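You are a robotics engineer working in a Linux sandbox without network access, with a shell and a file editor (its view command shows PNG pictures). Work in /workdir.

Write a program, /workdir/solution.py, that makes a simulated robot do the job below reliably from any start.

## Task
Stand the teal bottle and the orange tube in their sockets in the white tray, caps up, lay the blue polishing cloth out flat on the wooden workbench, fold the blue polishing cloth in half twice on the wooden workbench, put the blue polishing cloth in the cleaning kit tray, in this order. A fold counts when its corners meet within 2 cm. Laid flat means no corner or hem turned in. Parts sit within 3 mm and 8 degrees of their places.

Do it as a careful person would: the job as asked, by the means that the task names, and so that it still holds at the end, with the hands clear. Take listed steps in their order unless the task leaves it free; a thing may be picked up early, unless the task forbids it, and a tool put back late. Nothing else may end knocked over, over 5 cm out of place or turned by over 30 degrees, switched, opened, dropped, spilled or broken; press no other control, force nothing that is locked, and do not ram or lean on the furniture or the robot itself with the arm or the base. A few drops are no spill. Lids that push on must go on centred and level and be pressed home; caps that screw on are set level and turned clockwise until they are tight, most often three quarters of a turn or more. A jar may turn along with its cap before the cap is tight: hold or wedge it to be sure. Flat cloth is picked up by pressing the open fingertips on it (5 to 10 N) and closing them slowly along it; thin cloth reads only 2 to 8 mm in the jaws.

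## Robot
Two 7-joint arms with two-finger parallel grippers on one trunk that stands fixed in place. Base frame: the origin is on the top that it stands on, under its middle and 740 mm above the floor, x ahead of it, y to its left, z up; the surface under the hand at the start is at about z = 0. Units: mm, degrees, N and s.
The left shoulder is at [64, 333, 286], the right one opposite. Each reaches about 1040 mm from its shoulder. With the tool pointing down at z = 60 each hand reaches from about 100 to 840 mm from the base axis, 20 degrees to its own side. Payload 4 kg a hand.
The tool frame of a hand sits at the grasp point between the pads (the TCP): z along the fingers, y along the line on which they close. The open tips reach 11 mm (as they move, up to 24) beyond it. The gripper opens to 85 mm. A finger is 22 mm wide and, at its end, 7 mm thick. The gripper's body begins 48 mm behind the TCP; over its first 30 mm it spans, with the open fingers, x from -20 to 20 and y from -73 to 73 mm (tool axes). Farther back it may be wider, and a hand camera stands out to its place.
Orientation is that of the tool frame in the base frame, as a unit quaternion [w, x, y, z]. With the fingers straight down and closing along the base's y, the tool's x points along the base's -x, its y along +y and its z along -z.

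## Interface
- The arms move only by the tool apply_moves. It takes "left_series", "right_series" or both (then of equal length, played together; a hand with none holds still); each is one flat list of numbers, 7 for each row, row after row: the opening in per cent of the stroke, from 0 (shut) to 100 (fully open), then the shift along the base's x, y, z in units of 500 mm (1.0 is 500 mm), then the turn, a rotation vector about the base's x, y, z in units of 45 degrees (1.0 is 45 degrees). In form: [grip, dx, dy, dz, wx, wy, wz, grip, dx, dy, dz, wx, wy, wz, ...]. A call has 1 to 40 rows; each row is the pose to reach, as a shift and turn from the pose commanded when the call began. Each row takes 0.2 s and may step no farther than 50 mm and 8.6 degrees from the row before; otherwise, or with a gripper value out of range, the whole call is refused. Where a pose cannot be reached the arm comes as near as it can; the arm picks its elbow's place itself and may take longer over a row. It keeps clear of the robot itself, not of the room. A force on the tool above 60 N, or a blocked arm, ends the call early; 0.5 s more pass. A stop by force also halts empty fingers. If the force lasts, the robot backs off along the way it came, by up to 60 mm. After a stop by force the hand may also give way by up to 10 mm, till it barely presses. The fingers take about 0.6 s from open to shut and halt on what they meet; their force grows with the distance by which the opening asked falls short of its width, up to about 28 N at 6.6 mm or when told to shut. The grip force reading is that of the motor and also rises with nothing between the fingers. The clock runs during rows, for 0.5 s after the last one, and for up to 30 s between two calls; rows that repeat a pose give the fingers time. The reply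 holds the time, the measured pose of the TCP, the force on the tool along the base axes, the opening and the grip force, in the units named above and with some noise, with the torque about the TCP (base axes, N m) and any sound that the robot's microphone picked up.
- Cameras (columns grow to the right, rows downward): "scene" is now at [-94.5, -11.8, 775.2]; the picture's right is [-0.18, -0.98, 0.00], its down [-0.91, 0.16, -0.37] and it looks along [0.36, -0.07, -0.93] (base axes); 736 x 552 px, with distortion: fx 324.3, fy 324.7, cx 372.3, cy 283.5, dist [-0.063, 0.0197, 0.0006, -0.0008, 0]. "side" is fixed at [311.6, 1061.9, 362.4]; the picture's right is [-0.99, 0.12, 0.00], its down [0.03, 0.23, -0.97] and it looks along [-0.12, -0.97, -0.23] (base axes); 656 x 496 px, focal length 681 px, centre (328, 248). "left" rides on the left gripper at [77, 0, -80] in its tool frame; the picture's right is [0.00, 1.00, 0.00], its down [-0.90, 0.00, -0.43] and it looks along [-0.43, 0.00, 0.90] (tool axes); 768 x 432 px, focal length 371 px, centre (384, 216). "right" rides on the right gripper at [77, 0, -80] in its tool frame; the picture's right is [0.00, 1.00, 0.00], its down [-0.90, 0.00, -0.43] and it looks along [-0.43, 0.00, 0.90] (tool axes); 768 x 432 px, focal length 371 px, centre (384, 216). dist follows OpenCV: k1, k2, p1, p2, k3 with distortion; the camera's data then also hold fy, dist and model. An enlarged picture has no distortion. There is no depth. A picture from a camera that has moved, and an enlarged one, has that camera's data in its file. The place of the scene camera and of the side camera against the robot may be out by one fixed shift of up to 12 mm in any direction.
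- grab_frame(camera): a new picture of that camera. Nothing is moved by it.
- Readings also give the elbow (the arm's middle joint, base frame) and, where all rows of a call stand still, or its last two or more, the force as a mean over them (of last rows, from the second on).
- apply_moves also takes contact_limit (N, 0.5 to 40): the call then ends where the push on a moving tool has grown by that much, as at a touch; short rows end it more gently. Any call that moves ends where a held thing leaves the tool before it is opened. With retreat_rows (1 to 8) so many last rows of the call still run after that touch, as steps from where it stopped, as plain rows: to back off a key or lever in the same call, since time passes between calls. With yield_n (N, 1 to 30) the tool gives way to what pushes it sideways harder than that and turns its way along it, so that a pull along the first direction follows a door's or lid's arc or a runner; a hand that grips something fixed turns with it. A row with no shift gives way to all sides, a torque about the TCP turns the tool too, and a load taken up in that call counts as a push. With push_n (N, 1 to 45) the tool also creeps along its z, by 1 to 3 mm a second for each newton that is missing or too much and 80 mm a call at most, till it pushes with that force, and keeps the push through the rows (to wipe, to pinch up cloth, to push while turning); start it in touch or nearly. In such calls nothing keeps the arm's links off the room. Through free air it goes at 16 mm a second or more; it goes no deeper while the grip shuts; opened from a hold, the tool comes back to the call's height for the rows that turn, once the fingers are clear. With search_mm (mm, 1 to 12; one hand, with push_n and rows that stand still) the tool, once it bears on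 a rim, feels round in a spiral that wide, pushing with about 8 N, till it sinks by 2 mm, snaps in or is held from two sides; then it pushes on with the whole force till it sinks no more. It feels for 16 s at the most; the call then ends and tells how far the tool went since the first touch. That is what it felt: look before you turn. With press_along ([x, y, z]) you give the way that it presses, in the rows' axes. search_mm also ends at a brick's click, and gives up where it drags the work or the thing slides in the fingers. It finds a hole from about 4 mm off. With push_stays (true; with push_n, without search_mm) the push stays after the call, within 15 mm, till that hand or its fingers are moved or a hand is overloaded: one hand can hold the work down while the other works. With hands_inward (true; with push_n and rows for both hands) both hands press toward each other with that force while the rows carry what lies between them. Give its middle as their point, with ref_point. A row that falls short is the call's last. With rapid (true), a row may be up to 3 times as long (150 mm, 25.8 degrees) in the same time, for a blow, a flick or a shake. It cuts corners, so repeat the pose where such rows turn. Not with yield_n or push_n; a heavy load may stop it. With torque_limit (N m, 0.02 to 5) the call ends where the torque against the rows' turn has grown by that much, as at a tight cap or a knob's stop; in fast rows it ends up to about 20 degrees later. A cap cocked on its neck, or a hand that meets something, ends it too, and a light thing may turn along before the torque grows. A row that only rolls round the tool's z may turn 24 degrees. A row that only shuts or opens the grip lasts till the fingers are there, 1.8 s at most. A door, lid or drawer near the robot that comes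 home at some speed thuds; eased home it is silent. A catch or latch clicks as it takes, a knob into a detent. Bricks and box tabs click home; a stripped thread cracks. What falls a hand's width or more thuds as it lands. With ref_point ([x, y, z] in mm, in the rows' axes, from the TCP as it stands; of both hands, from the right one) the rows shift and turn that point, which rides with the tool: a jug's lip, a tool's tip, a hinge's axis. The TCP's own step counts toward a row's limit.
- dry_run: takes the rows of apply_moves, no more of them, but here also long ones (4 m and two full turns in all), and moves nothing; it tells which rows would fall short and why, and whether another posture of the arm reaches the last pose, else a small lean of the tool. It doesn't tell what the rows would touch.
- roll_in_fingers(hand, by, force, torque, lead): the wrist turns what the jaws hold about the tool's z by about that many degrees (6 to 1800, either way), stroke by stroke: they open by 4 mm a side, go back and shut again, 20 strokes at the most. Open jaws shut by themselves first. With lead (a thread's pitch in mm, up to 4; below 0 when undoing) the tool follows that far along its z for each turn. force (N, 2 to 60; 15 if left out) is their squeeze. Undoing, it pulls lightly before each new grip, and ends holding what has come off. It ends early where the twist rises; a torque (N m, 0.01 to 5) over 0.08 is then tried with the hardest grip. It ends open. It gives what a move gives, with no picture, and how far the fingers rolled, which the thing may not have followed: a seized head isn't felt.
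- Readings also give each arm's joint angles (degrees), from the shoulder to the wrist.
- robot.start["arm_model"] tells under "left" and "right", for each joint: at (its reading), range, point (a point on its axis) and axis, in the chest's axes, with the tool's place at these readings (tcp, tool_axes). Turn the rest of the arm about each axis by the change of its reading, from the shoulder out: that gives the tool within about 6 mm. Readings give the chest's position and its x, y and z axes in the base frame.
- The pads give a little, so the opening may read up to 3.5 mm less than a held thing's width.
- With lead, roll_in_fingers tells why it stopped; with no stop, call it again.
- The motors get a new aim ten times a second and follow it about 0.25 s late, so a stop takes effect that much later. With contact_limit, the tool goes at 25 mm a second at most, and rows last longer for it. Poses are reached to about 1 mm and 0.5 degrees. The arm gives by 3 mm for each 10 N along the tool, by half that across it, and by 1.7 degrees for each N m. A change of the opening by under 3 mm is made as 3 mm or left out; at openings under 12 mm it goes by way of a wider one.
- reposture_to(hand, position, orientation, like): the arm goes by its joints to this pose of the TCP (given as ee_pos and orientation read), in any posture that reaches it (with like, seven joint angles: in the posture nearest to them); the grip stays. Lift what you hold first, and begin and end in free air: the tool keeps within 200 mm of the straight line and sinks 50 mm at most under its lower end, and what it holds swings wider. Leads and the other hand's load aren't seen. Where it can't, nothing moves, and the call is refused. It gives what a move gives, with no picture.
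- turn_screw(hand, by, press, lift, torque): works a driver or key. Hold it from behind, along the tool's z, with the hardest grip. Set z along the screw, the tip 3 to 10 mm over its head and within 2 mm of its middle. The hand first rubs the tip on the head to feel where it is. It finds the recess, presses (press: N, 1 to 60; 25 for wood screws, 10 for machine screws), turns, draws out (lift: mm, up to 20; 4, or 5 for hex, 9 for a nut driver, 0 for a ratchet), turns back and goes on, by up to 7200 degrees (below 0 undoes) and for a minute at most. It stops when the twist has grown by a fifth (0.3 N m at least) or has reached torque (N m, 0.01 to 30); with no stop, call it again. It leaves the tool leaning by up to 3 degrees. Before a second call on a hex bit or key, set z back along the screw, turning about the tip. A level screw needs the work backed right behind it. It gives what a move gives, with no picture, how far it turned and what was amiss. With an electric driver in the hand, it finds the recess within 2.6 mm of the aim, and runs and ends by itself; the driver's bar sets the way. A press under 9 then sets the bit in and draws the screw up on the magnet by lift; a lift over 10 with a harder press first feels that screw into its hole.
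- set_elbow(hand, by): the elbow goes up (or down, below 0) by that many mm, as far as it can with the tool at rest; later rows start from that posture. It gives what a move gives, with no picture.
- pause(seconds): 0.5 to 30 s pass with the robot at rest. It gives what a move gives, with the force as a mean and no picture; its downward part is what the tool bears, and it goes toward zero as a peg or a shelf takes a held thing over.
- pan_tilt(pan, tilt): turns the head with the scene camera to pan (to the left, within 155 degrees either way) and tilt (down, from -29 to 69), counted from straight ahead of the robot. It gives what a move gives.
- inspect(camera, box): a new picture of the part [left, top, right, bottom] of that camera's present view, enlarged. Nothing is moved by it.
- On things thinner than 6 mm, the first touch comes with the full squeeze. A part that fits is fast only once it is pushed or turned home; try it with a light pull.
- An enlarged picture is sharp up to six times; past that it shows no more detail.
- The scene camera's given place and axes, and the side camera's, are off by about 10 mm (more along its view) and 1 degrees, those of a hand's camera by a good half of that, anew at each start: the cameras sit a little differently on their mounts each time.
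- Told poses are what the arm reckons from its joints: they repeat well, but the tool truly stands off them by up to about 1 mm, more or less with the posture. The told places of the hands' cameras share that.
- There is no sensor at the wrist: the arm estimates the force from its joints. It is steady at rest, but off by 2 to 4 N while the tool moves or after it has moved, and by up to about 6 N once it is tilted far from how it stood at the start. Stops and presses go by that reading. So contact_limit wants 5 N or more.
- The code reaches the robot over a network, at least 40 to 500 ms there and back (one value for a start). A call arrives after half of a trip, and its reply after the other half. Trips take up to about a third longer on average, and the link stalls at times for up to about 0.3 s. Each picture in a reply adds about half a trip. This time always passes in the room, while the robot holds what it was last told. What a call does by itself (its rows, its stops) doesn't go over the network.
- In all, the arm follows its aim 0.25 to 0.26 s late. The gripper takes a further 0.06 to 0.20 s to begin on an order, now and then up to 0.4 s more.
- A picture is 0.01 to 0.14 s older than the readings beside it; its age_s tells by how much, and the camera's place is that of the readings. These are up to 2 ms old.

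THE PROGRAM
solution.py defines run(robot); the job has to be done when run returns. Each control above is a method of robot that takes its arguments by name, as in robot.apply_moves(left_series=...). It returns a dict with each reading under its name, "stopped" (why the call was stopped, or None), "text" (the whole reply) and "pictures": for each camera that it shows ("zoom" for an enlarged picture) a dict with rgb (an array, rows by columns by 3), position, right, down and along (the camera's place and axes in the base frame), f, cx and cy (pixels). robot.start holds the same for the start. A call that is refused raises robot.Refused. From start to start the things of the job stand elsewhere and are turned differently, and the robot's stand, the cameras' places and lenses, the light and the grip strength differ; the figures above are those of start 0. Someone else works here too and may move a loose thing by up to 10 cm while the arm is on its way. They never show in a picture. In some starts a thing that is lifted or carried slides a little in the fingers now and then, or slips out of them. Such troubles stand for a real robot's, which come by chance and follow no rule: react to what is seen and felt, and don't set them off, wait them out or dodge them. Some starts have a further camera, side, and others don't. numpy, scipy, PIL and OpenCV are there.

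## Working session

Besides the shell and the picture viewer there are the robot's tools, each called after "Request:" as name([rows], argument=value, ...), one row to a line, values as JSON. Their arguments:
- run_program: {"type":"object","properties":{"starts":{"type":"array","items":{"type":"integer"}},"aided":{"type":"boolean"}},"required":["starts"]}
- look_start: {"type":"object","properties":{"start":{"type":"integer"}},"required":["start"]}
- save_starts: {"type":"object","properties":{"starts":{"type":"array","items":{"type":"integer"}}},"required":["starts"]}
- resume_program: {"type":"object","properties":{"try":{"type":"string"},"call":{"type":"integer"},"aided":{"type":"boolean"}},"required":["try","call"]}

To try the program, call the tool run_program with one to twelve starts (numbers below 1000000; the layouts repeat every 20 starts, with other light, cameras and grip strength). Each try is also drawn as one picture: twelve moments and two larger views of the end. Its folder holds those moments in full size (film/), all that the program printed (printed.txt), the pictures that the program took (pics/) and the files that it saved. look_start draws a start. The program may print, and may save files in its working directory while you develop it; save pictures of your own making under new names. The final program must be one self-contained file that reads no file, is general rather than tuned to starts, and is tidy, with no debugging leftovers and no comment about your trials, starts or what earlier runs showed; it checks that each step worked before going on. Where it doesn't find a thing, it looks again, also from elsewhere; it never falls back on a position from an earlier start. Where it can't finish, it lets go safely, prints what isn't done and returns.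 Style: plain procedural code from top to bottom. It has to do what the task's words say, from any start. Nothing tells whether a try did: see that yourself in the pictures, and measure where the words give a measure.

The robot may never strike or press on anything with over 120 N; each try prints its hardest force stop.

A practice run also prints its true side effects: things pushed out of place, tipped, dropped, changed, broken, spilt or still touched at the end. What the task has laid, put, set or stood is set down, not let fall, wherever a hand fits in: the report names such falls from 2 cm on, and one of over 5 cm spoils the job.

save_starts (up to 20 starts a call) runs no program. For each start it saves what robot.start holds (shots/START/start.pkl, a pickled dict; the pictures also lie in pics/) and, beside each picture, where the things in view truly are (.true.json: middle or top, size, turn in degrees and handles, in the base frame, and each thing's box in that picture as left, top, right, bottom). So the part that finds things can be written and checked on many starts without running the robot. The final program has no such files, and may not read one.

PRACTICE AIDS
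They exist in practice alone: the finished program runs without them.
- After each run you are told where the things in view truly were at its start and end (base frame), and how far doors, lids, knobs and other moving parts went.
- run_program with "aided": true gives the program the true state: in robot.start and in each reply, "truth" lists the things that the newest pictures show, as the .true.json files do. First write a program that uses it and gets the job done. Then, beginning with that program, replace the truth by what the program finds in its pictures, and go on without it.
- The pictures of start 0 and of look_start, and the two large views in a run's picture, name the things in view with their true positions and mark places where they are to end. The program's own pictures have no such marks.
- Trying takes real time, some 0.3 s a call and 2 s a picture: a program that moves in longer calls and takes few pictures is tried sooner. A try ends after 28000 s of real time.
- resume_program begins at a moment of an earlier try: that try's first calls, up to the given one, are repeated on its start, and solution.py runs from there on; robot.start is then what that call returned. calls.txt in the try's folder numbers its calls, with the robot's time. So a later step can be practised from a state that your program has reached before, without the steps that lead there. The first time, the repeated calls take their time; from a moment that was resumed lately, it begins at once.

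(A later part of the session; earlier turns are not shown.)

```bash
cd /workdir; mkdir -p v; python3 - <<'E'
import pickle,numpy as np,cv2
for g in range(4):
    ims=[]
    for s in range(g*5,g*5+5):
        d=pickle.load(open(f'shots/{s}/start.pkl','rb'))
        im=d['pictures']['scene']['rgb'].copy()
        print(s,im.shape,d['head pan, tilt'],d['pictures']['scene']['position'],d['pictures']['left']['rgb'].shape,d['pictures']['left']['f'],d['left_ee_pos'],d['right_ee_pos'],d['chest position'])
        im=cv2.resize(im,(736,552))
        cv2.putText(im,str(s),(10,30),0,1,(255,0,0),2)
        ims.append(im)
    ims.append(np.zeros_like(ims[0]))
    cv2.imwrite(f'v/sc{g}.png',np.vstack([np.hstack(ims[:3]),np.hstack(ims[3:])])[:,:,::-1])
E
```

```text
0 (552, 736, 3) [-10.1, 68.3] [-94.5 -11.8 775.2] (432, 768, 3) 370.8 [277.9, 253.4, 333.7] [447.1, -109.1, 218.3] [0.0, 0.0, 285.9]
1 (552, 736, 3) [-9.8, 68.8] [-95.3 -11.3 774.7] (432, 768, 3) 370.8 [453.1, 299.7, 218.3] [452.4, -80.5, 218.1] [-0.2, 0.1, 285.7]
2 (552, 736, 3) [-13.1, 68.8] [-96.  -14.8 774.8] (432, 768, 3) 370.8 [485.6, 396.5, 218.8] [459.5, -27.2, 218.2] [-0.1, 0.1, 285.9]
3 (552, 736, 3) [-8.7, 68.8] [-95.1  -9.9 774.7] (432, 768, 3) 370.8 [451.9, 522.0, 218.2] [375.7, 4.5, 217.9] [0.1, -0.0, 285.8]
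4 (552, 736, 3) [-9.6, 65.5] [-89.7 -12.  778.6] (432, 768, 3) 370.8 [422.3, 342.3, 256.2] [452.2, -82.6, 218.1] [0.0, -0.0, 285.9]
5 (552, 736, 3) [-12.7, 66.4] [-91.9 -15.5 777.6] (432, 768, 3) 370.8 [402.2, 365.0, 286.3] [450.1, -95.1, 240.8] [0.2, -0.3, 286.0]
6 (552, 736, 3) [-13.8, 68.3] [-95.4 -16.  775.3] (432, 768, 3) 370.8 [466.6, 392.4, 252.9] [458.1, -42.9, 218.3] [-0.0, 0.1, 285.7]
7 (552, 736, 3) [-9.5, 67.8] [-93.6 -11.1 775.8] (432, 768, 3) 370.8 [301.3, 226.3, 335.8] [453.3, -76.8, 218.0] [-0.0, -0.1, 285.9]
8 (552, 736, 3) [-10.3, 68.8] [-95.3 -11.7 774.8] (432, 768, 3) 370.8 [416.0, 349.8, 242.2] [455.9, -60.5, 218.1] [0.1, -0.0, 285.8]
9 (552, 736, 3) [-13.6, 68.3] [-95.3 -15.7 775.2] (432, 768, 3) 370.8 [491.3, 390.2, 217.9] [451.4, -86.4, 218.2] [-0.1, 0.1, 285.8]
10 (552, 736, 3) [-10.9, 66.1] [-90.9 -13.4 778. ] (432, 768, 3) 370.8 [495.7, 384.2, 218.0] [455.4, -65.4, 218.2] [-0.1, 0.0, 285.7]
11 (552, 736, 3) [-9.9, 68.8] [-95.3 -11.4 774.7] (432, 768, 3) 370.8 [452.9, 300.9, 218.0] [449.1, -99.6, 218.0] [0.1, 0.1, 285.5]
12 (552, 736, 3) [-9.6, 67.9] [-93.7 -11.3 775.7] (432, 768, 3) 370.8 [456.7, 294.7, 218.2] [374.7, -36.8, 277.5] [0.1, 0.0, 285.7]
13 (552, 736, 3) [-12.4, 68.8] [-95.8 -14.1 774.7] (432, 768, 3) 370.8 [511.6, 480.3, 262.4] [375.4, -22.0, 261.8] [0.3, -0.1, 285.8]
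14 (552, 736, 3) [-10.9, 68.8] [-95.5 -12.3 774.7] (432, 768, 3) 370.8 [452.8, 300.1, 218.5] [373.0, -43.4, 260.4] [-0.1, 0.0, 285.9]
15 (552, 736, 3) [-11.1, 68.8] [-95.5 -12.8 774.7] (432, 768, 3) 370.8 [450.5, 304.2, 218.2] [457.7, -47.0, 218.0] [-0.0, 0.2, 285.7]
16 (552, 736, 3) [-9.4, 66.1] [-90.7 -11.4 777.9] (432, 768, 3) 370.8 [459.7, 288.9, 218.0] [375.9, -17.3, 269.5] [0.2, -0.1, 285.7]
17 (552, 736, 3) [13.5, 61.0] [-83.5  18.3 784.5] (432, 768, 3) 370.8 [403.1, 220.9, 218.3] [361.8, -102.4, 218.2] [0.2, -0.1, 285.8]
18 (552, 736, 3) [-9.4, 68.8] [-95.1 -10.8 774.7] (432, 768, 3) 370.8 [472.7, 412.4, 218.8] [454.5, -69.6, 218.5] [-0.0, 0.0, 285.8]
19 (552, 736, 3) [-9.9, 67.4] [-93.  -11.7 776.3] (432, 768, 3) 370.8 [459.3, 290.7, 257.0] [370.9, -63.4, 254.8] [-0.1, 0.1, 285.7]
```

View /workdir/v/sc0.png

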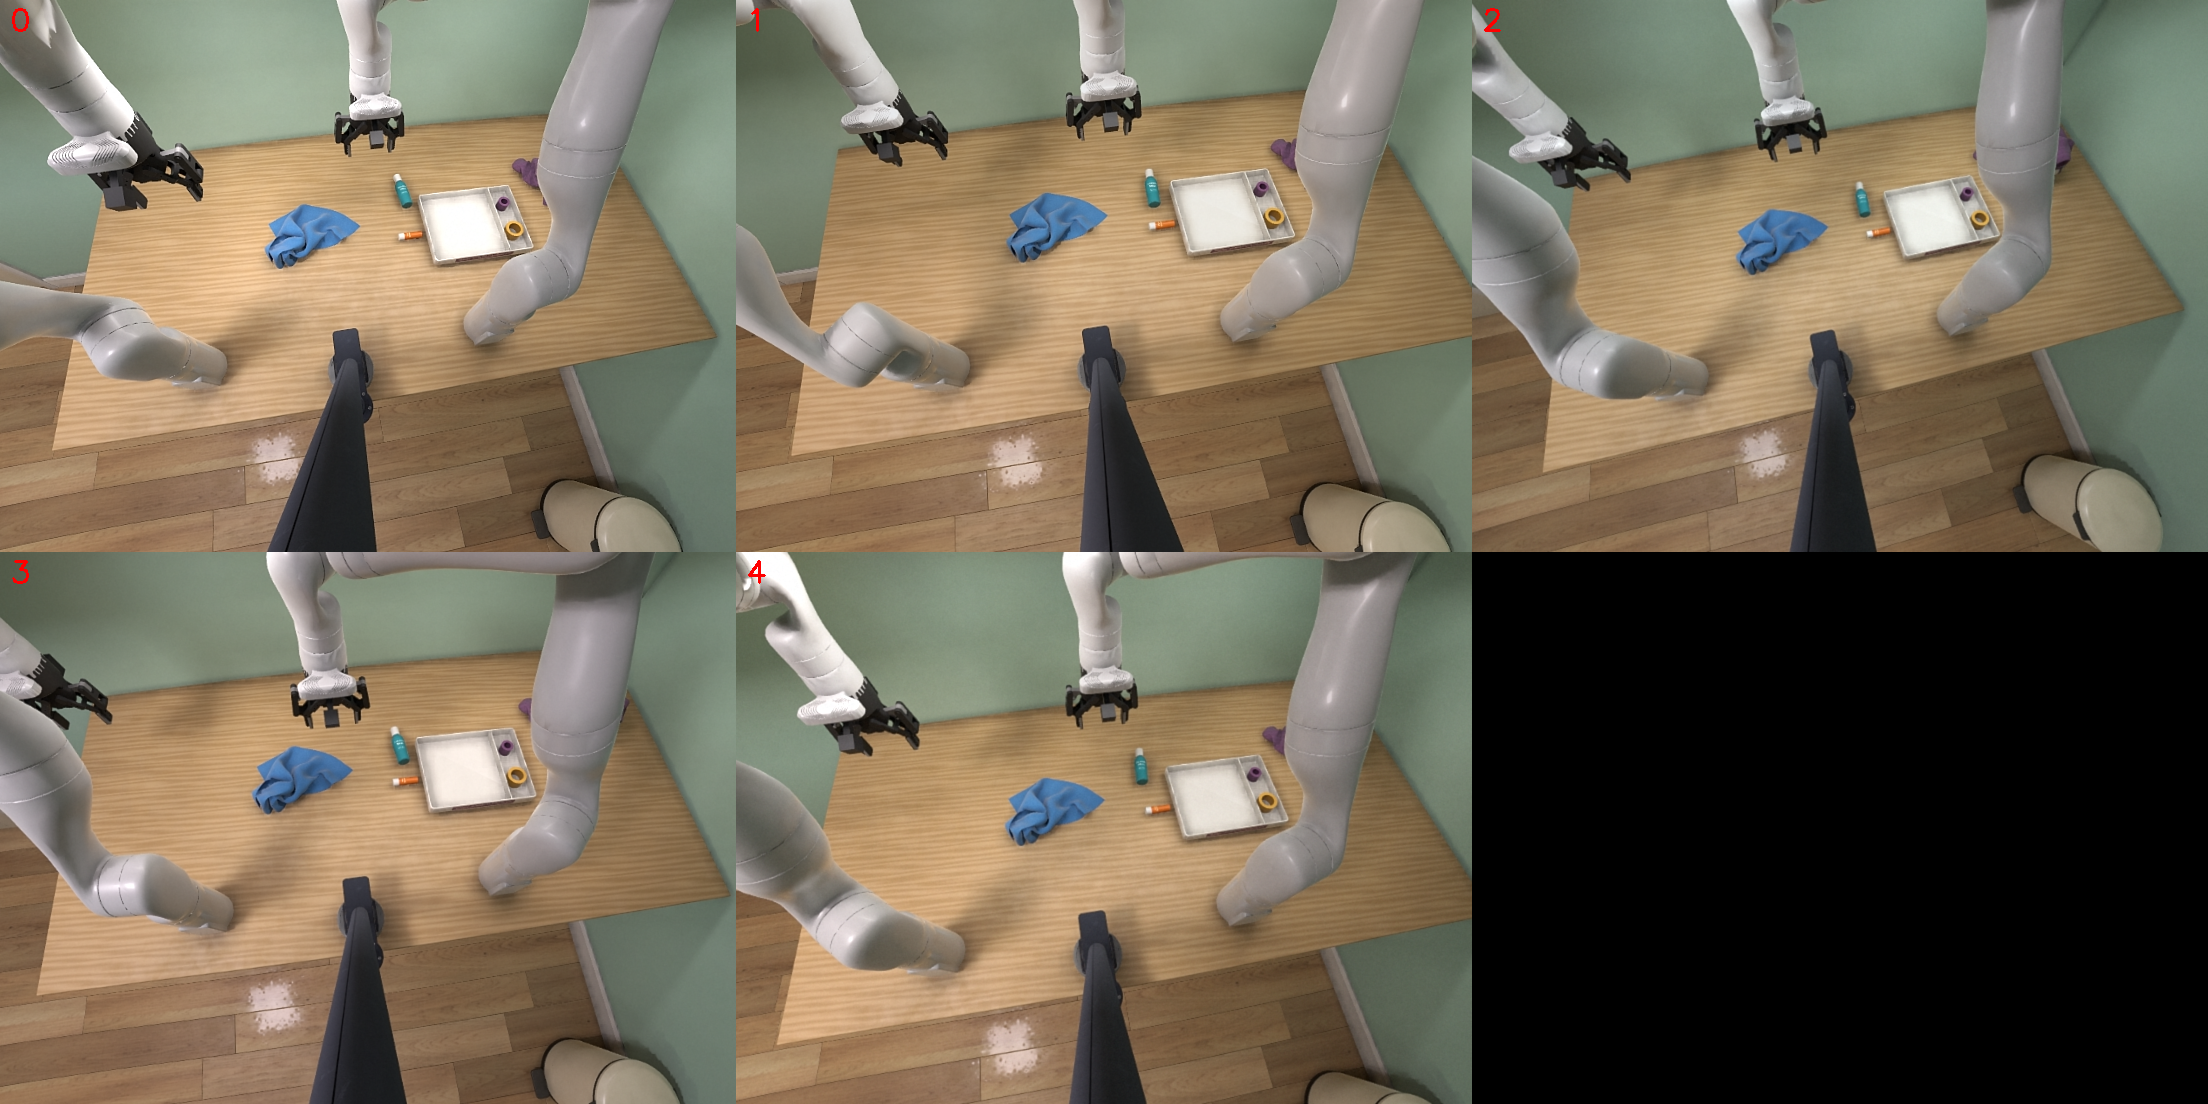

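View /workdir/v/sc3.png

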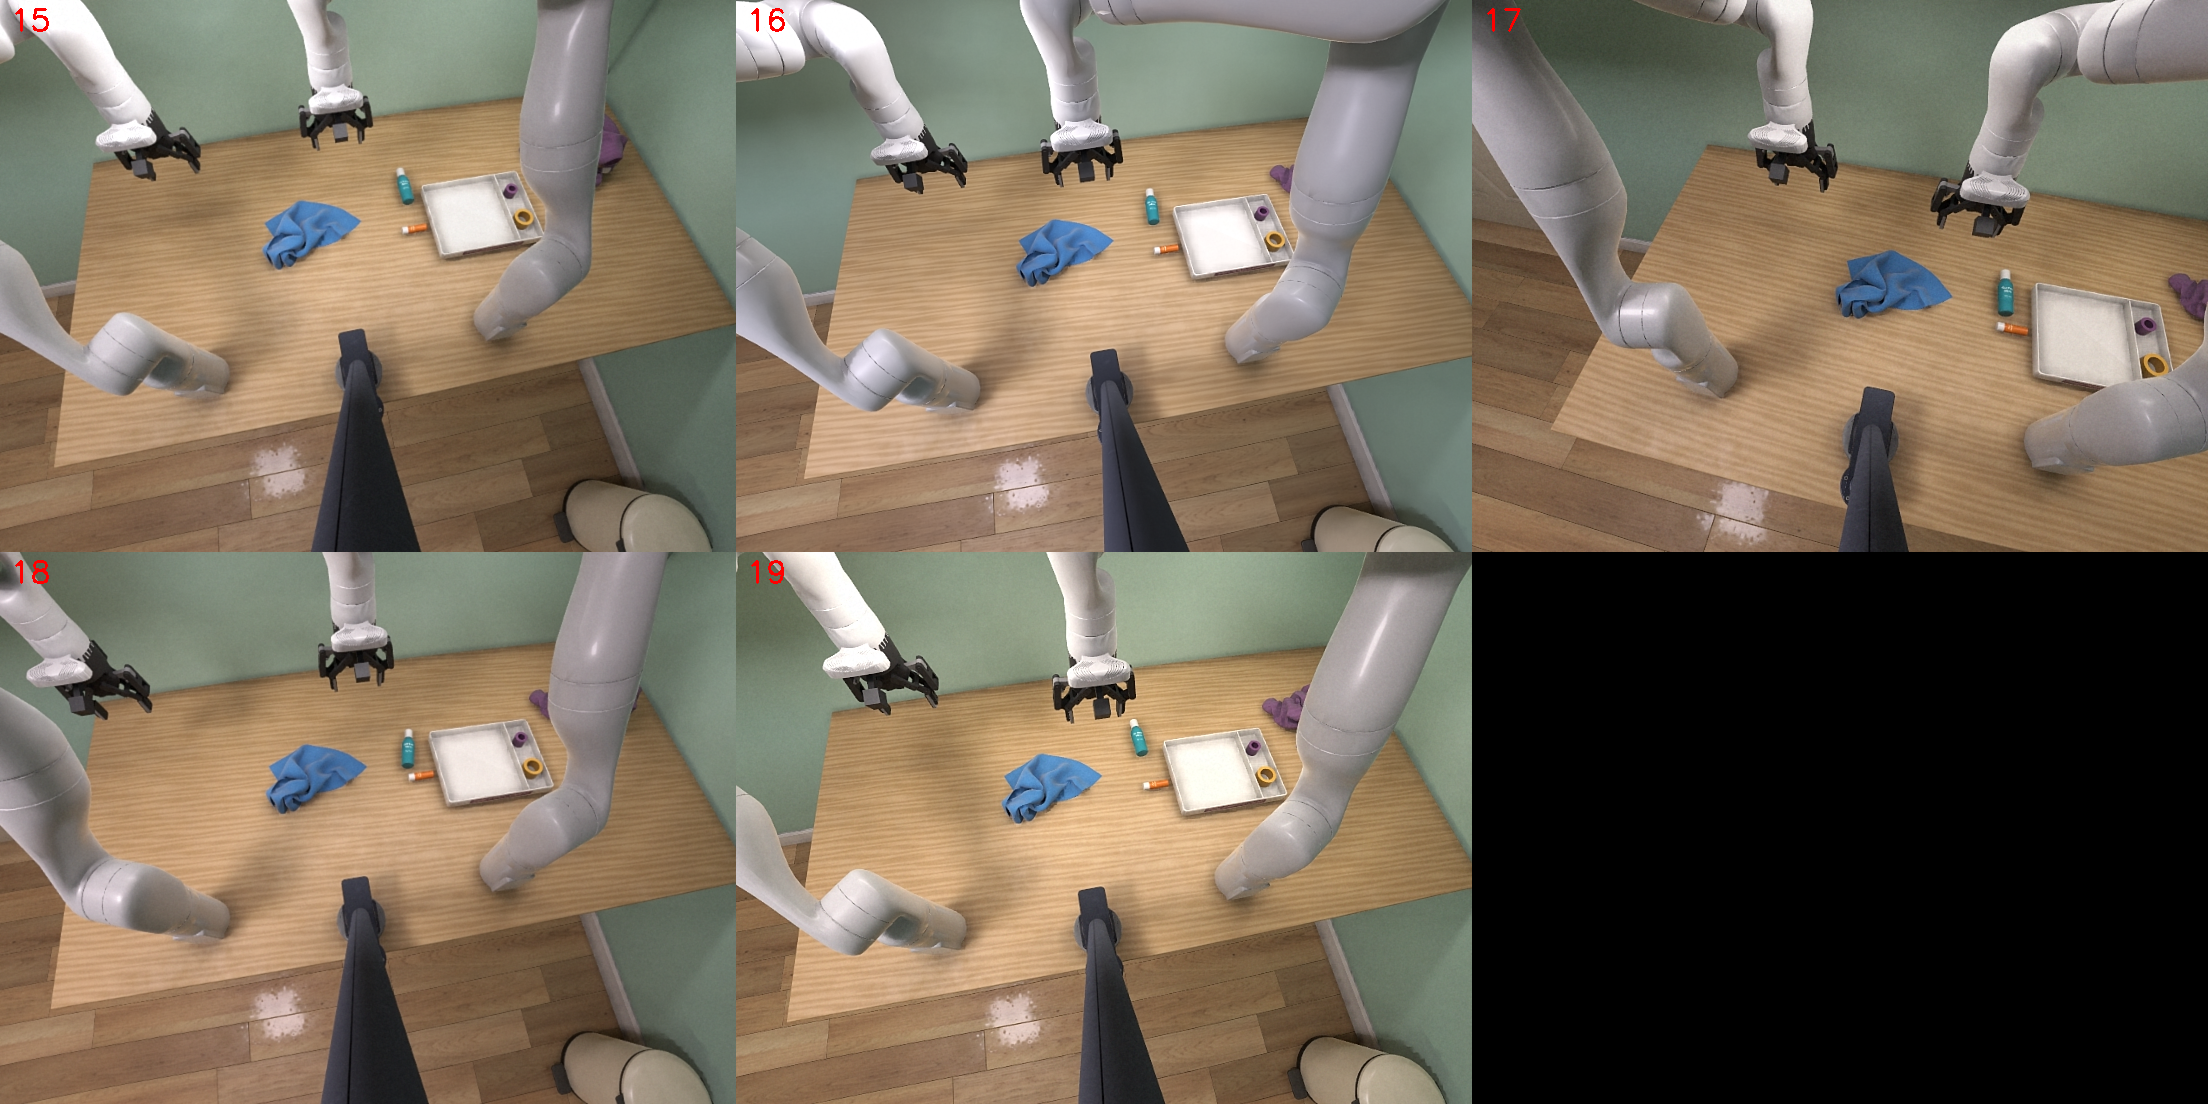

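```bash
cd /workdir
cat > solution.py <<'E'
import numpy as np, time, pickle
from scipy.spatial.transform import Rotation as Rot

def rot(q): return Rot.from_quat([q[1],q[2],q[3],q[0]])
DOWN=Rot.from_quat([0,1,0,0])
S={}
def go(robot,hand,p,R,grip=100,**kw):
    p0=np.array(S['r'][hand+'_ee_pos']); R0=rot(S['r'][hand+'_orientation'])
    d=np.array(p)-p0; w=(R*R0.inv()).as_rotvec(degrees=True)
    n=int(max(np.linalg.norm(d)/40,np.linalg.norm(w)/8,1))+1
    rows=[]
    for i in range(1,n+1):
        rows+=[grip,*(d*i/n/500),*(w*i/n/45)]
    t=time.time()
    r=robot.apply_moves(**{hand+'_series':[float(x) for x in rows]},**kw)
    S['r']=r
    print('go',hand,p,r[hand+'_ee_pos'],r['stopped'],list(r.get('pictures',{})),r['time'],round(time.time()-t,2))
    return r
def run(robot):
    S['r']=robot.start
    print([a for a in dir(robot) if not a.startswith('_')])
    r=go(robot,'right',[360,-440,170],DOWN)
    print(r['text']); print(r.keys())
    r=robot.grab_frame(camera='right'); print(r['text'],r.keys())
    print(r.get('truth'))
    r=robot.inspect(camera='right',box=[150,0,450,300]); print(r['text'],{k:v for k,v in r['pictures']['zoom'].items() if k!='rgb'},r['pictures']['zoom']['rgb'].shape)
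    r=go(robot,'right',[400,-200,150],DOWN)
    r=robot.grab_frame(camera='right')
    r=go(robot,'left',[400,80,180],DOWN)
    r=robot.grab_frame(camera='left')
    r=robot.dry_run(left_series=[100,0,0,-0.2,0,0,0]); print(r['text'],r.keys())
    r=go(robot,'left',[400,300,40],DOWN)
    r=go(robot,'left',[400,300,0],DOWN,contact_limit=6); print(r['text'])
    r=robot.pause(seconds=0.5); print(r['text'])
    r=robot.apply_moves(left_series=[100,0,0,0,0,0,0]*3+[80,0,0,0,0,0,0,60,0,0,0,0,0,0,40,0,0,0,0,0,0,20,0,0,0,0,0,0,0,0,0,0,0,0,0,0,0,0,0,0,0,0],push_n=7); print(r['text'])
    S['r']=r
    r=go(robot,'left',[400,300,100],DOWN,grip=0); print(r['text'])
    r=robot.grab_frame(camera='left')
E
```

```text
(no output)
```

Request:
run_program(starts=[0], aided=true)

```text
start 0: the program ran to its end; ended at 20 s after 14 calls; force stops 0; side effects: none; picture: runs/002_start0/film.png
truly, at the start (base frame, mm): teal mist bottle middle [478.0, -210.0, 16.0], turned -84.0 degrees; orange swab tube middle [330.0, -205.0, 9.0], turned 0.0 degrees; blue polishing cloth middle [364.0, 90.0, 16.0], its own corners [[296.0, 162.0, 13.0], [351.0, 89.0, 1.0], [385.0, -76.0, 1.0], [431.0, 176.0, 1.0]], 36% lying open; wooden workbench top [339.0, -135.0, 0.0], turned 90.0 degrees; cleaning kit tray top [340.0, -353.0, 4.0], turned 90.0 degrees; cleaning kit tray middle [340.0, -385.0, 15.0], turned -90.0 degrees
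truly, at the end (base frame, mm): teal mist bottle middle [478.0, -210.0, 16.0], turned -84.0 degrees; orange swab tube middle [330.0, -205.0, 9.0], turned 0.0 degrees; blue polishing cloth middle [364.0, 90.0, 16.0], its own corners [[296.0, 162.0, 13.0], [351.0, 89.0, 1.0], [385.0, -76.0, 1.0], [431.0, 176.0, 1.0]], 36% lying open; wooden workbench top [339.0, -135.0, 0.0], turned 90.0 degrees; cleaning kit tray top [340.0, -353.0, 4.0], turned 90.0 degrees; cleaning kit tray middle [340.0, -385.0, 15.0], turned -90.0 degrees
0
right_joint angles: [-16.3, 29.2, -51.7, 113.9, 29.7, 51.1, 128.5]
right_elbow: [251.0, -394.1, 655.1]
the left upper arm leant on something, up to 6 N
chest position: [0.0, 0.0, 285.9]
chest axes: [[1.0, 0.0, 0.0001], [0.0, 1.0, 0.0001], [-0.0001, -0.0001, 1.0]]
head pan, tilt: [-10.1, 68.3]
hardest press of base, trunk or arm so far: 51 N
stops so far: 1
time: 18.3
left_ee_pos: [406.3, 296.1, 29.3]
left_orientation: [0.012, 0.003, 1.0, -0.003]
left_contact_force: [0.3, 0.6, 1.1]
left_mean force: [0.34, 0.28, 1.35]
left_wrist_torque: [-0.11, 0.0, -0.19]
left_finger_gap: 34.3
left_finger_force: 0.1
left_joint angles: [1.2, 34.2, -5.4, 126.4, 9.4, 18.3, 165.8]
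left_elbow: [296.0, 330.0, 634.1]
right_ee_pos: [400.0, -199.4, 150.4]
right_orientation: [0.0, 0.001, 1.0, -0.002]
right_contact_force: [-0.5, 2.4, 1.0]
right_mean force: [-0.62, 2.47, 1.1]
right_wrist_torque: [-0.29, -0.01, 0.0]
right_finger_gap: 85.3
right_finger_force: 0.0
right_joint angles: [-16.3, 29.2, -51.7, 113.9, 29.7, 51.1, 128.5]
right_elbow: [251.0, -394.1, 655.1]
left joints allow a turn about the tool's z of: [70.0, -360.0]
the left upper arm leant on something, up to 60 N
chest position: [-0.1, 0.1, 285.9]
chest axes: [[1.0, -0.0001, 0.0003], [0.0001, 1.0, -0.0003], [-0.0003, 0.0003, 1.0]]
head pan, tilt: [-10.1, 68.3]
hardest press of base, trunk or arm so far: 59 N
stops so far: 2
stopped in row 6 (left hand): the arm was blocked (upper arm on something outside); the commanded pose is now the measured one
go left [400, 300, 100] [399.2, 299.6, 100.3] None [] 19.6 1.84
time: 19.6
left_ee_pos: [399.2, 299.6, 100.3]
left_orientation: [0.002, -0.001, 1.0, 0.001]
left_contact_force: [0.8, 0.2, -0.2]
left_wrist_torque: [-0.04, 0.05, -0.2]
left_finger_gap: 0.0
left_finger_force: 20.8
left_joint angles: [-9.6, 24.9, -19.1, 122.8, 14.3, 34.2, 160.2]
left_elbow: [232.1, 365.0, 668.0]
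right_ee_pos: [399.9, -199.5, 150.1]
right_orientation: [-0.001, 0.001, 1.0, -0.002]
right_contact_force: [-0.1, 2.6, 0.5]
right_wrist_torque: [-0.35, 0.08, 0.0]
right_finger_gap: 85.3
right_finger_force: 0.0
right_joint angles: [-16.3, 29.2, -51.7, 113.9, 29.7, 51.1, 128.5]
right_elbow: [251.0, -394.1, 655.1]
left joints allow a turn about the tool's z of: [70.0, -360.0]
the left upper arm leant on something, up to 49 N
chest position: [0.0, 0.0, 285.9]
chest axes: [[1.0, 0.0, 0.0], [0.0, 1.0, 0.0], [0.0, 0.0, 1.0]]
head pan, tilt: [-10.1, 68.3]
hardest press of base, trunk or arm so far: 59 N
stops so far: 2
```

```bash
cd /workdir/runs/002_start0; ls -R . | head -50; cat calls.txt | cut -c1-200; grep -v -E "^(right_|chest|head)" printed.txt | cut -c1-400 | head -120
```

```text
.:
calls.txt
film
film.png
pics
printed.txt
solution.py

./film:
00_0s.png
01_0s.png
02_6s.png
03_6s.png
04_6s.png
05_13s.png
06_13s.png
07_18s.png
08_18s.png
09_18s.png
10_20s.png
11_20s.png

./pics:
000_left.json
000_left.png
000_right.json
000_right.png
000_scene.json
000_scene.png
000_side.json
000_side.png
002_right.json
002_right.png
003_zoom.json
003_zoom.png
006_right.json
006_right.png
008_left.json
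008_left.png
017_left.json
017_left.png
1 2.9 s apply_moves
2 3.3 s grab_frame
3 3.8 s inspect
4 6.4 s apply_moves
5 6.8 s grab_frame
6 9.3 s apply_moves
7 9.7 s grab_frame
8 10.2 s dry_run
9 12.7 s apply_moves
10 14.4 s apply_moves
11 15.8 s pause
12 18.3 s apply_moves
13 19.6 s apply_moves
14 20.1 s grab_frame
['Refused', 'start']
go right [360, -440, 170] [359.9, -440.7, 169.8] None [] 2.9 2.16
time: 2.9
left_ee_pos: [277.9, 253.3, 333.7]
left_orientation: [0.0, -0.001, 1.0, 0.0]
left_contact_force: [0.0, -0.1, 0.0]
left_wrist_torque: [0.01, -0.02, -0.01]
left_finger_gap: 85.3
left_finger_force: 0.1
left_joint angles: [54.7, -13.3, 27.2, 111.8, 6.1, 80.2, 150.8]
left_elbow: [11.0, 409.9, 696.0]
right joints allow a turn about the tool's z of: [360.0, -60.0]
dict_keys(['stopped', 'text', 'time', 'left_ee_pos', 'left_orientation', 'left_contact_force', 'left_wrist_torque', 'left_finger_gap', 'left_finger_force', 'left_joint angles', 'left_elbow', 'right_ee_pos', 'right_orientation', 'right_contact_force', 'right_wrist_torque', 'right_finger_gap', 'right_finger_force', 'right_joint angles', 'right_elbow', "right joints allow a turn about the tool's z of
taken dict_keys(['stopped', 'text', 'taken', 'truth', 'pictures'])
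[{'name': 'teal mist bottle', 'centre': [478.0, -210.0, 16.0], 'size': [32.0, 32.0, 108.0], 'yaw': -84.0, 'tilt': 90, 'foot_top_z': [0.0, 32.0]}, {'name': 'orange swab tube', 'centre': [330.0, -205.0, 9.0], 'size': [19.0, 19.0, 64.0], 'yaw': 0.0, 'tilt': 89, 'foot_top_z': [0.0, 19.0]}, {'name': 'blue polishing cloth', 'centre': [364.0, 90.0, 16.0], 'corners': [[288.0, 146.0, 1.0], [385.0, -76.0, 1
1.44 times; it has an f, cx and cy of its own {'position': array([ 283. , -440.2,  249. ]), 'right': array([1.e-04, 1.e+00, 5.e-04]), 'down': array([ 9.028e-01, -3.000e-04,  4.299e-01]), 'along': array([ 4.299e-01,  4.000e-04, -9.028e-01]), 'f': 534.0, 'cx': 505.0, 'cy': 311.0, 'age_s': 0.043} (432, 768, 3)
go right [400, -200, 150] [400.1, -199.4, 150.2] None [] 6.4 1.78
go left [400, 80, 180] [400.8, 79.5, 179.6] None [] 9.3 1.78
every row is in reach dict_keys(['stopped', 'text', 'every row is in reach', 'truth', 'pictures'])
go left [400, 300, 40] [399.2, 300.9, 40.1] None [] 12.7 1.71
go left [400, 300, 0] [401.6, 297.3, 29.6] stopped in row 2 (left hand): the arm was blocked (upper arm on something outside); the commanded pose is now the measured one [] 14.4 2.04
time: 14.4
left_ee_pos: [401.6, 297.3, 29.6]
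left_orientation: [0.004, 0.003, 1.0, -0.001]
left_contact_force: [0.5, -0.9, 1.2]
left_wrist_torque: [0.1, 0.06, -0.1]
left_finger_gap: 85.3
left_finger_force: 0.0
left_joint angles: [1.2, 34.2, -5.4, 126.3, 9.1, 19.4, 166.2]
left_elbow: [296.1, 329.9, 634.0]
left joints allow a turn about the tool's z of: [70.0, -360.0]
the left upper arm leant on something, up to 53 N
hardest press of base, trunk or arm so far: 51 N
stops so far: 1
stopped in row 2 (left hand): the arm was blocked (upper arm on something outside); the commanded pose is now the measured one
time: 15.8
left_ee_pos: [401.5, 297.5, 29.6]
left_orientation: [0.004, 0.003, 1.0, -0.001]
left_contact_force: [0.5, -0.9, 1.3]
left_mean force: [0.56, -0.92, 1.33]
left_wrist_torque: [0.08, 0.07, -0.09]
left_finger_gap: 85.3
left_finger_force: 0.1
left_joint angles: [1.2, 34.2, -5.4, 126.3, 9.1, 19.4, 166.2]
left_elbow: [295.9, 331.0, 633.9]
the left upper arm leant on something, up to 6 N
hardest press of base, trunk or arm so far: 51 N
stops so far: 1
time: 18.3
left_ee_pos: [406.3, 296.1, 29.3]
left_orientation: [0.012, 0.003, 1.0, -0.003]
left_contact_force: [0.3, 0.6, 1.1]
left_mean force: [0.34, 0.28, 1.35]
left_wrist_torque: [-0.11, 0.0, -0.19]
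left_finger_gap: 34.3
left_finger_force: 0.1
left_joint angles: [1.2, 34.2, -5.4, 126.4, 9.4, 18.3, 165.8]
left_elbow: [296.0, 330.0, 634.1]
left joints allow a turn about the tool's z of: [70.0, -360.0]
the left upper arm leant on something, up to 60 N
hardest press of base, trunk or arm so far: 59 N
stops so far: 2
stopped in row 6 (left hand): the arm was blocked (upper arm on something outside); the commanded pose is now the measured one
go left [400, 300, 100] [399.2, 299.6, 100.3] None [] 19.6 1.84
time: 19.6
left_ee_pos: [399.2, 299.6, 100.3]
left_orientation: [0.002, -0.001, 1.0, 0.001]
left_contact_force: [0.8, 0.2, -0.2]
left_wrist_torque: [-0.04, 0.05, -0.2]
left_finger_gap: 0.0
left_finger_force: 20.8
left_joint angles: [-9.6, 24.9, -19.1, 122.8, 14.3, 34.2, 160.2]
left_elbow: [232.1, 365.0, 668.0]
left joints allow a turn about the tool's z of: [70.0, -360.0]
the left upper arm leant on something, up to 49 N
hardest press of base, trunk or arm so far: 59 N
stops so far: 2
```

View /workdir/runs/002_start0/film.png

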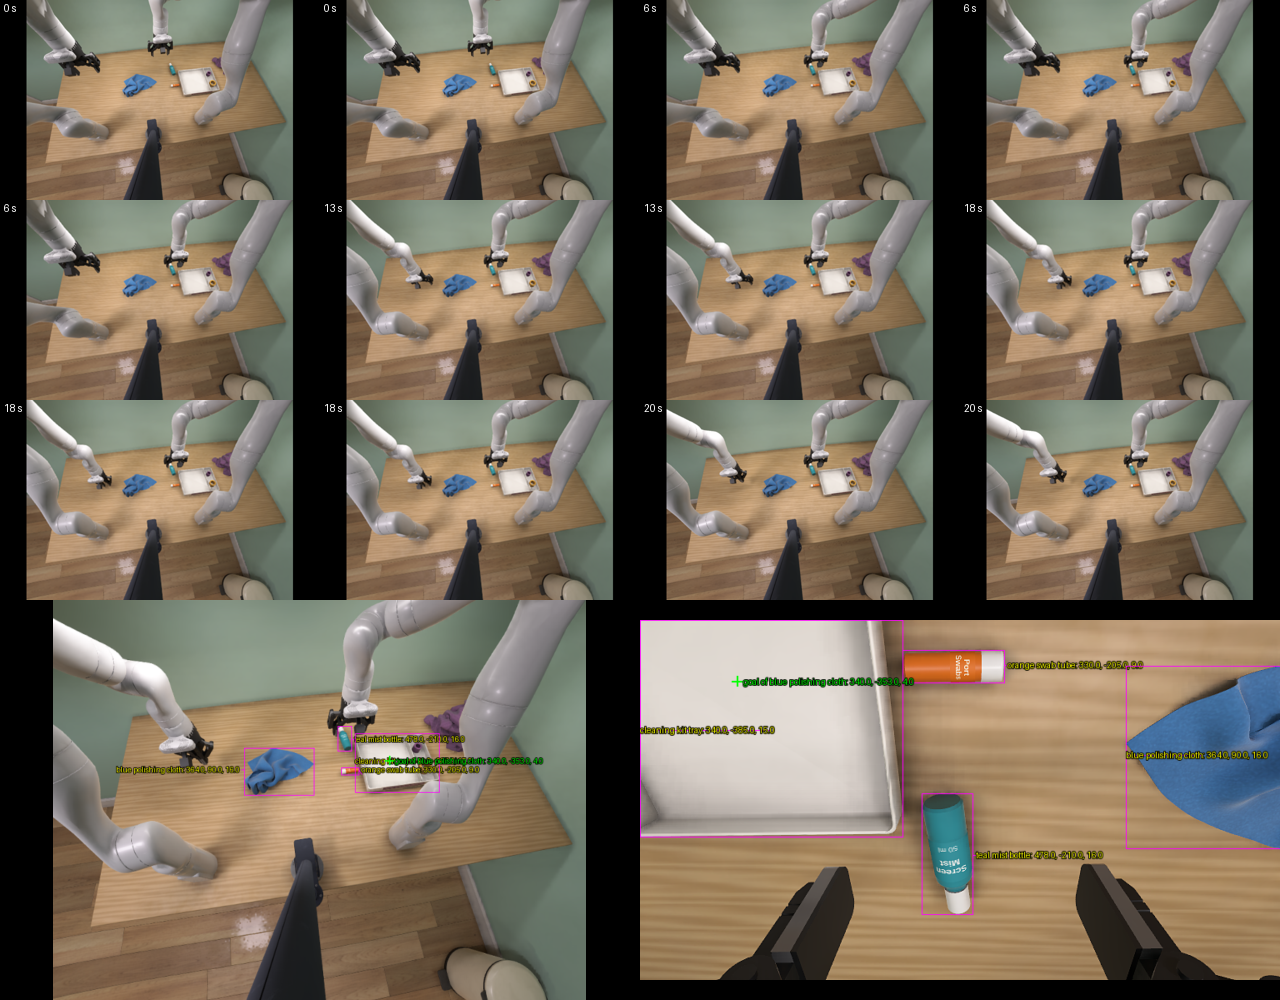

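```bash
cd /workdir; python3 - <<'E'
s=open('solution.py').read()
s=s[:s.index('def run')]+'''def run(robot):
    S['r']=robot.start
    for pan,tilt in [(0,20),(45,10),(-45,10),(45,-25),(100,10),(-100,10)]:
        r=robot.pan_tilt(pan=pan,tilt=tilt); print(list(r.get('pictures',{})))
        if not r.get('pictures'): robot.grab_frame(camera='scene')
    r=go(robot,'left',[400,80,180],DOWN)
    r=go(robot,'left',[400,300,45],DOWN)
    print(r['left_elbow'],r['left_joint angles'])
    robot.pan_tilt(pan=45,tilt=25)
    robot.grab_frame(camera='scene')
    robot.grab_frame(camera='side')
'''
open('solution.py','w').write(s)
E
cat > mont.py <<'E'
import sys,cv2,numpy as np
out=sys.argv[1]; cols=int(sys.argv[2]); w=int(sys.argv[3]); fs=sys.argv[4:]
ims=[]
for f in fs:
    im=cv2.imread(f); h=int(im.shape[0]*w/im.shape[1]); im=cv2.resize(im,(w,h),interpolation=cv2.INTER_AREA)
    p=f.split('/'); cv2.putText(im,(p[1].split('_')[-1]+' ' if len(p)>2 else '')+p[-1][:-4],(3,14),0,0.45,(0,0,255),1); ims.append(im)
H=max(i.shape[0] for i in ims)
ims=[np.pad(i,((0,H-i.shape[0]),(0,0),(0,0))) for i in ims]
while len(ims)%cols: ims.append(np.zeros_like(ims[0]))
cv2.imwrite(out,np.vstack([np.hstack(ims[i:i+cols]) for i in range(0,len(ims),cols)]))
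E
python3 mont.py v/a.png 2 768 runs/002_start0/pics/{002_right,003_zoom,008_left,017_left}.png
```

```text
(no output)
```

Request:
run_program(starts=[0], aided=true)

```text
start 0: the program ran to its end; ended at 27 s after 17 calls; force stops 0; side effects: none; picture: runs/003_start0/film.png
truly, at the start (base frame, mm): teal mist bottle middle [478.0, -210.0, 16.0], turned -84.0 degrees; orange swab tube middle [330.0, -205.0, 9.0], turned 0.0 degrees; blue polishing cloth middle [364.0, 90.0, 16.0], its own corners [[296.0, 162.0, 13.0], [351.0, 89.0, 1.0], [385.0, -76.0, 1.0], [431.0, 176.0, 1.0]], 36% lying open; wooden workbench top [339.0, -135.0, 0.0], turned 90.0 degrees; cleaning kit tray top [340.0, -353.0, 4.0], turned 90.0 degrees; cleaning kit tray middle [340.0, -385.0, 15.0], turned -90.0 degrees
truly, at the end (base frame, mm): teal mist bottle middle [478.0, -210.0, 16.0], turned -84.0 degrees; orange swab tube middle [330.0, -205.0, 9.0], turned 0.0 degrees; blue polishing cloth middle [364.0, 90.0, 16.0], its own corners [[296.0, 162.0, 13.0], [351.0, 89.0, 1.0], [385.0, -76.0, 1.0], [431.0, 176.0, 1.0]], 36% lying open; wooden workbench top [339.0, -135.0, 0.0], turned 90.0 degrees; cleaning kit tray middle [340.0, -385.0, 15.0], turned -90.0 degrees
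[]
[]
[]
[]
[]
[]
go left [400, 80, 180] [400.1, 79.5, 179.6] None [] 20.2 1.92
go left [400, 300, 45] [399.3, 300.9, 44.9] None [] 22.6 1.66
[281.0, 329.9, 644.0] [1.5, 31.7, -4.1, 125.7, 5.1, 22.8, 170.3]
```

View /workdir/v/a.png

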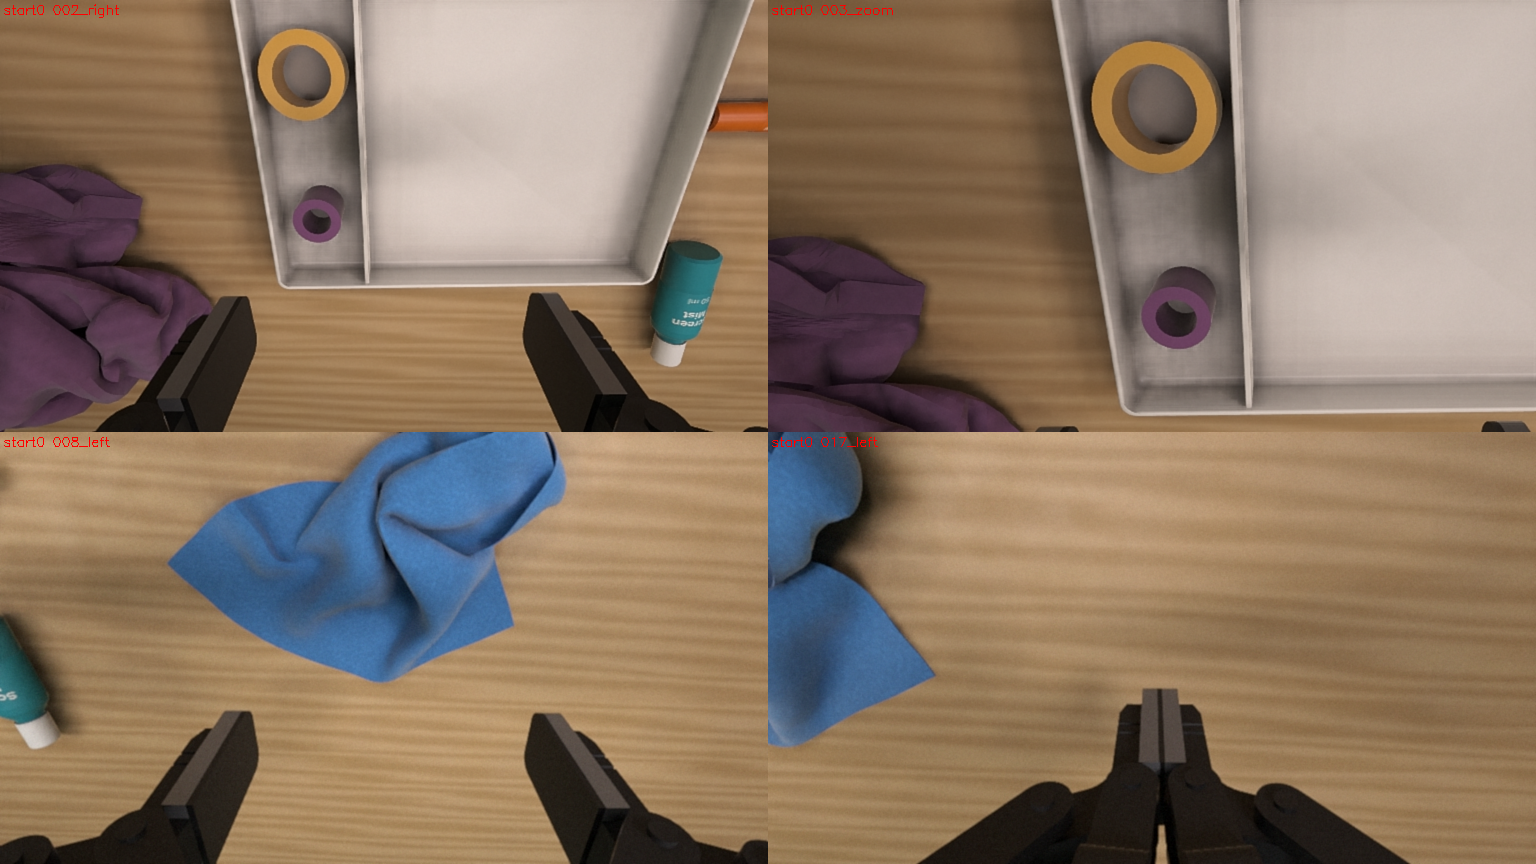

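```bash
cd /workdir; ls runs/003_start0/pics/*.png; python3 mont.py v/a.png 4 480 $(ls runs/003_start0/pics/*.png | grep -v 000_)
```

```text
runs/003_start0/pics/000_left.png
runs/003_start0/pics/000_right.png
runs/003_start0/pics/000_scene.png
runs/003_start0/pics/000_side.png
runs/003_start0/pics/002_scene.png
runs/003_start0/pics/004_scene.png
runs/003_start0/pics/006_scene.png
runs/003_start0/pics/008_scene.png
runs/003_start0/pics/010_scene.png
runs/003_start0/pics/012_scene.png
runs/003_start0/pics/017_scene.png
runs/003_start0/pics/018_side.png
```

View /workdir/v/a.png

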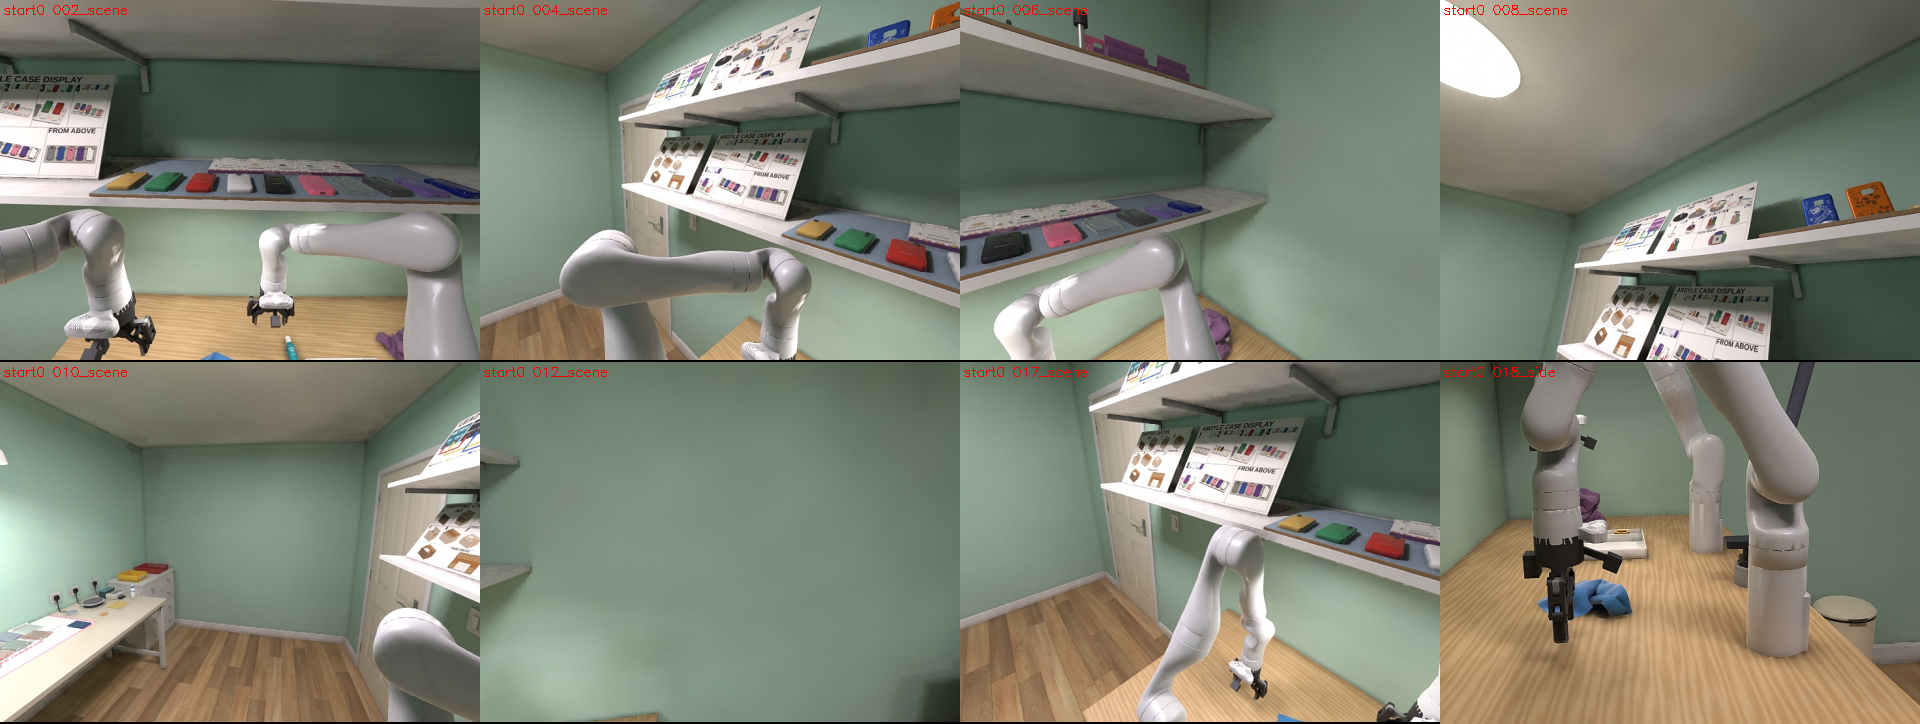

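```bash
cd /workdir; python3 - <<'E'
import cv2,json,numpy as np
a=cv2.imread('runs/003_start0/pics/006_scene.png')[150:550,200:600]
b=cv2.imread('runs/003_start0/pics/018_side.png')[0:400,30:430]
cv2.imwrite('v/a.png',np.hstack([cv2.resize(a,None,fx=2,fy=2,interpolation=cv2.INTER_CUBIC),cv2.resize(b,None,fx=2,fy=2,interpolation=cv2.INTER_CUBIC)]))
for n in ['002_scene','004_scene','006_scene','017_scene','018_side']: print(open(f'runs/003_start0/pics/{n}.json').read())
E
```

```text
{"position": [-41.4, 0.0, 858.2], "right": [0.0003, -1.0, 0.0], "down": [-0.3422, -0.0001, -0.9396], "along": [0.9396, 0.0003, -0.3422], "f": 324.3, "cx": 372.3, "cy": 283.5, "fy": 324.7, "dist": [-0.063, 0.0197, 0.0006, -0.0008, 0], "model": "radial", "age_s": 0.047}
{"position": [-75.2, 84.5, 879.0], "right": [0.7062, -0.708, 0.0], "down": [-0.1234, -0.1231, -0.9847], "along": [0.6972, 0.6954, -0.1743], "f": 324.3, "cx": 372.3, "cy": 283.5, "fy": 324.7, "dist": [-0.063, 0.0197, 0.0006, -0.0008, 0], "model": "radial", "age_s": 0.025}
{"position": [-75.4, -84.7, 879.0], "right": [-0.7074, -0.7068, 0.0], "down": [-0.1232, 0.1233, -0.9847], "along": [0.696, -0.6966, -0.1743], "f": 324.3, "cx": 372.3, "cy": 283.5, "fy": 324.7, "dist": [-0.063, 0.0197, 0.0006, -0.0008, 0], "model": "radial", "age_s": 0.036}
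{"position": [-77.6, 82.6, 847.9], "right": [0.7083, -0.7059, 0.0], "down": [-0.2985, -0.2995, -0.9062], "along": [0.6397, 0.6419, -0.4229], "f": 324.3, "cx": 372.3, "cy": 283.5, "fy": 324.7, "dist": [-0.063, 0.0197, 0.0006, -0.0008, 0], "model": "radial", "age_s": 0.023}
{"position": [311.6, 1061.9, 362.4], "right": [-0.9927, 0.1205, 0.0], "down": [0.028, 0.2304, -0.9727], "along": [-0.1172, -0.9656, -0.2321], "f": 681.4, "cx": 328.0, "cy": 248.0, "age_s": 0.036}
```

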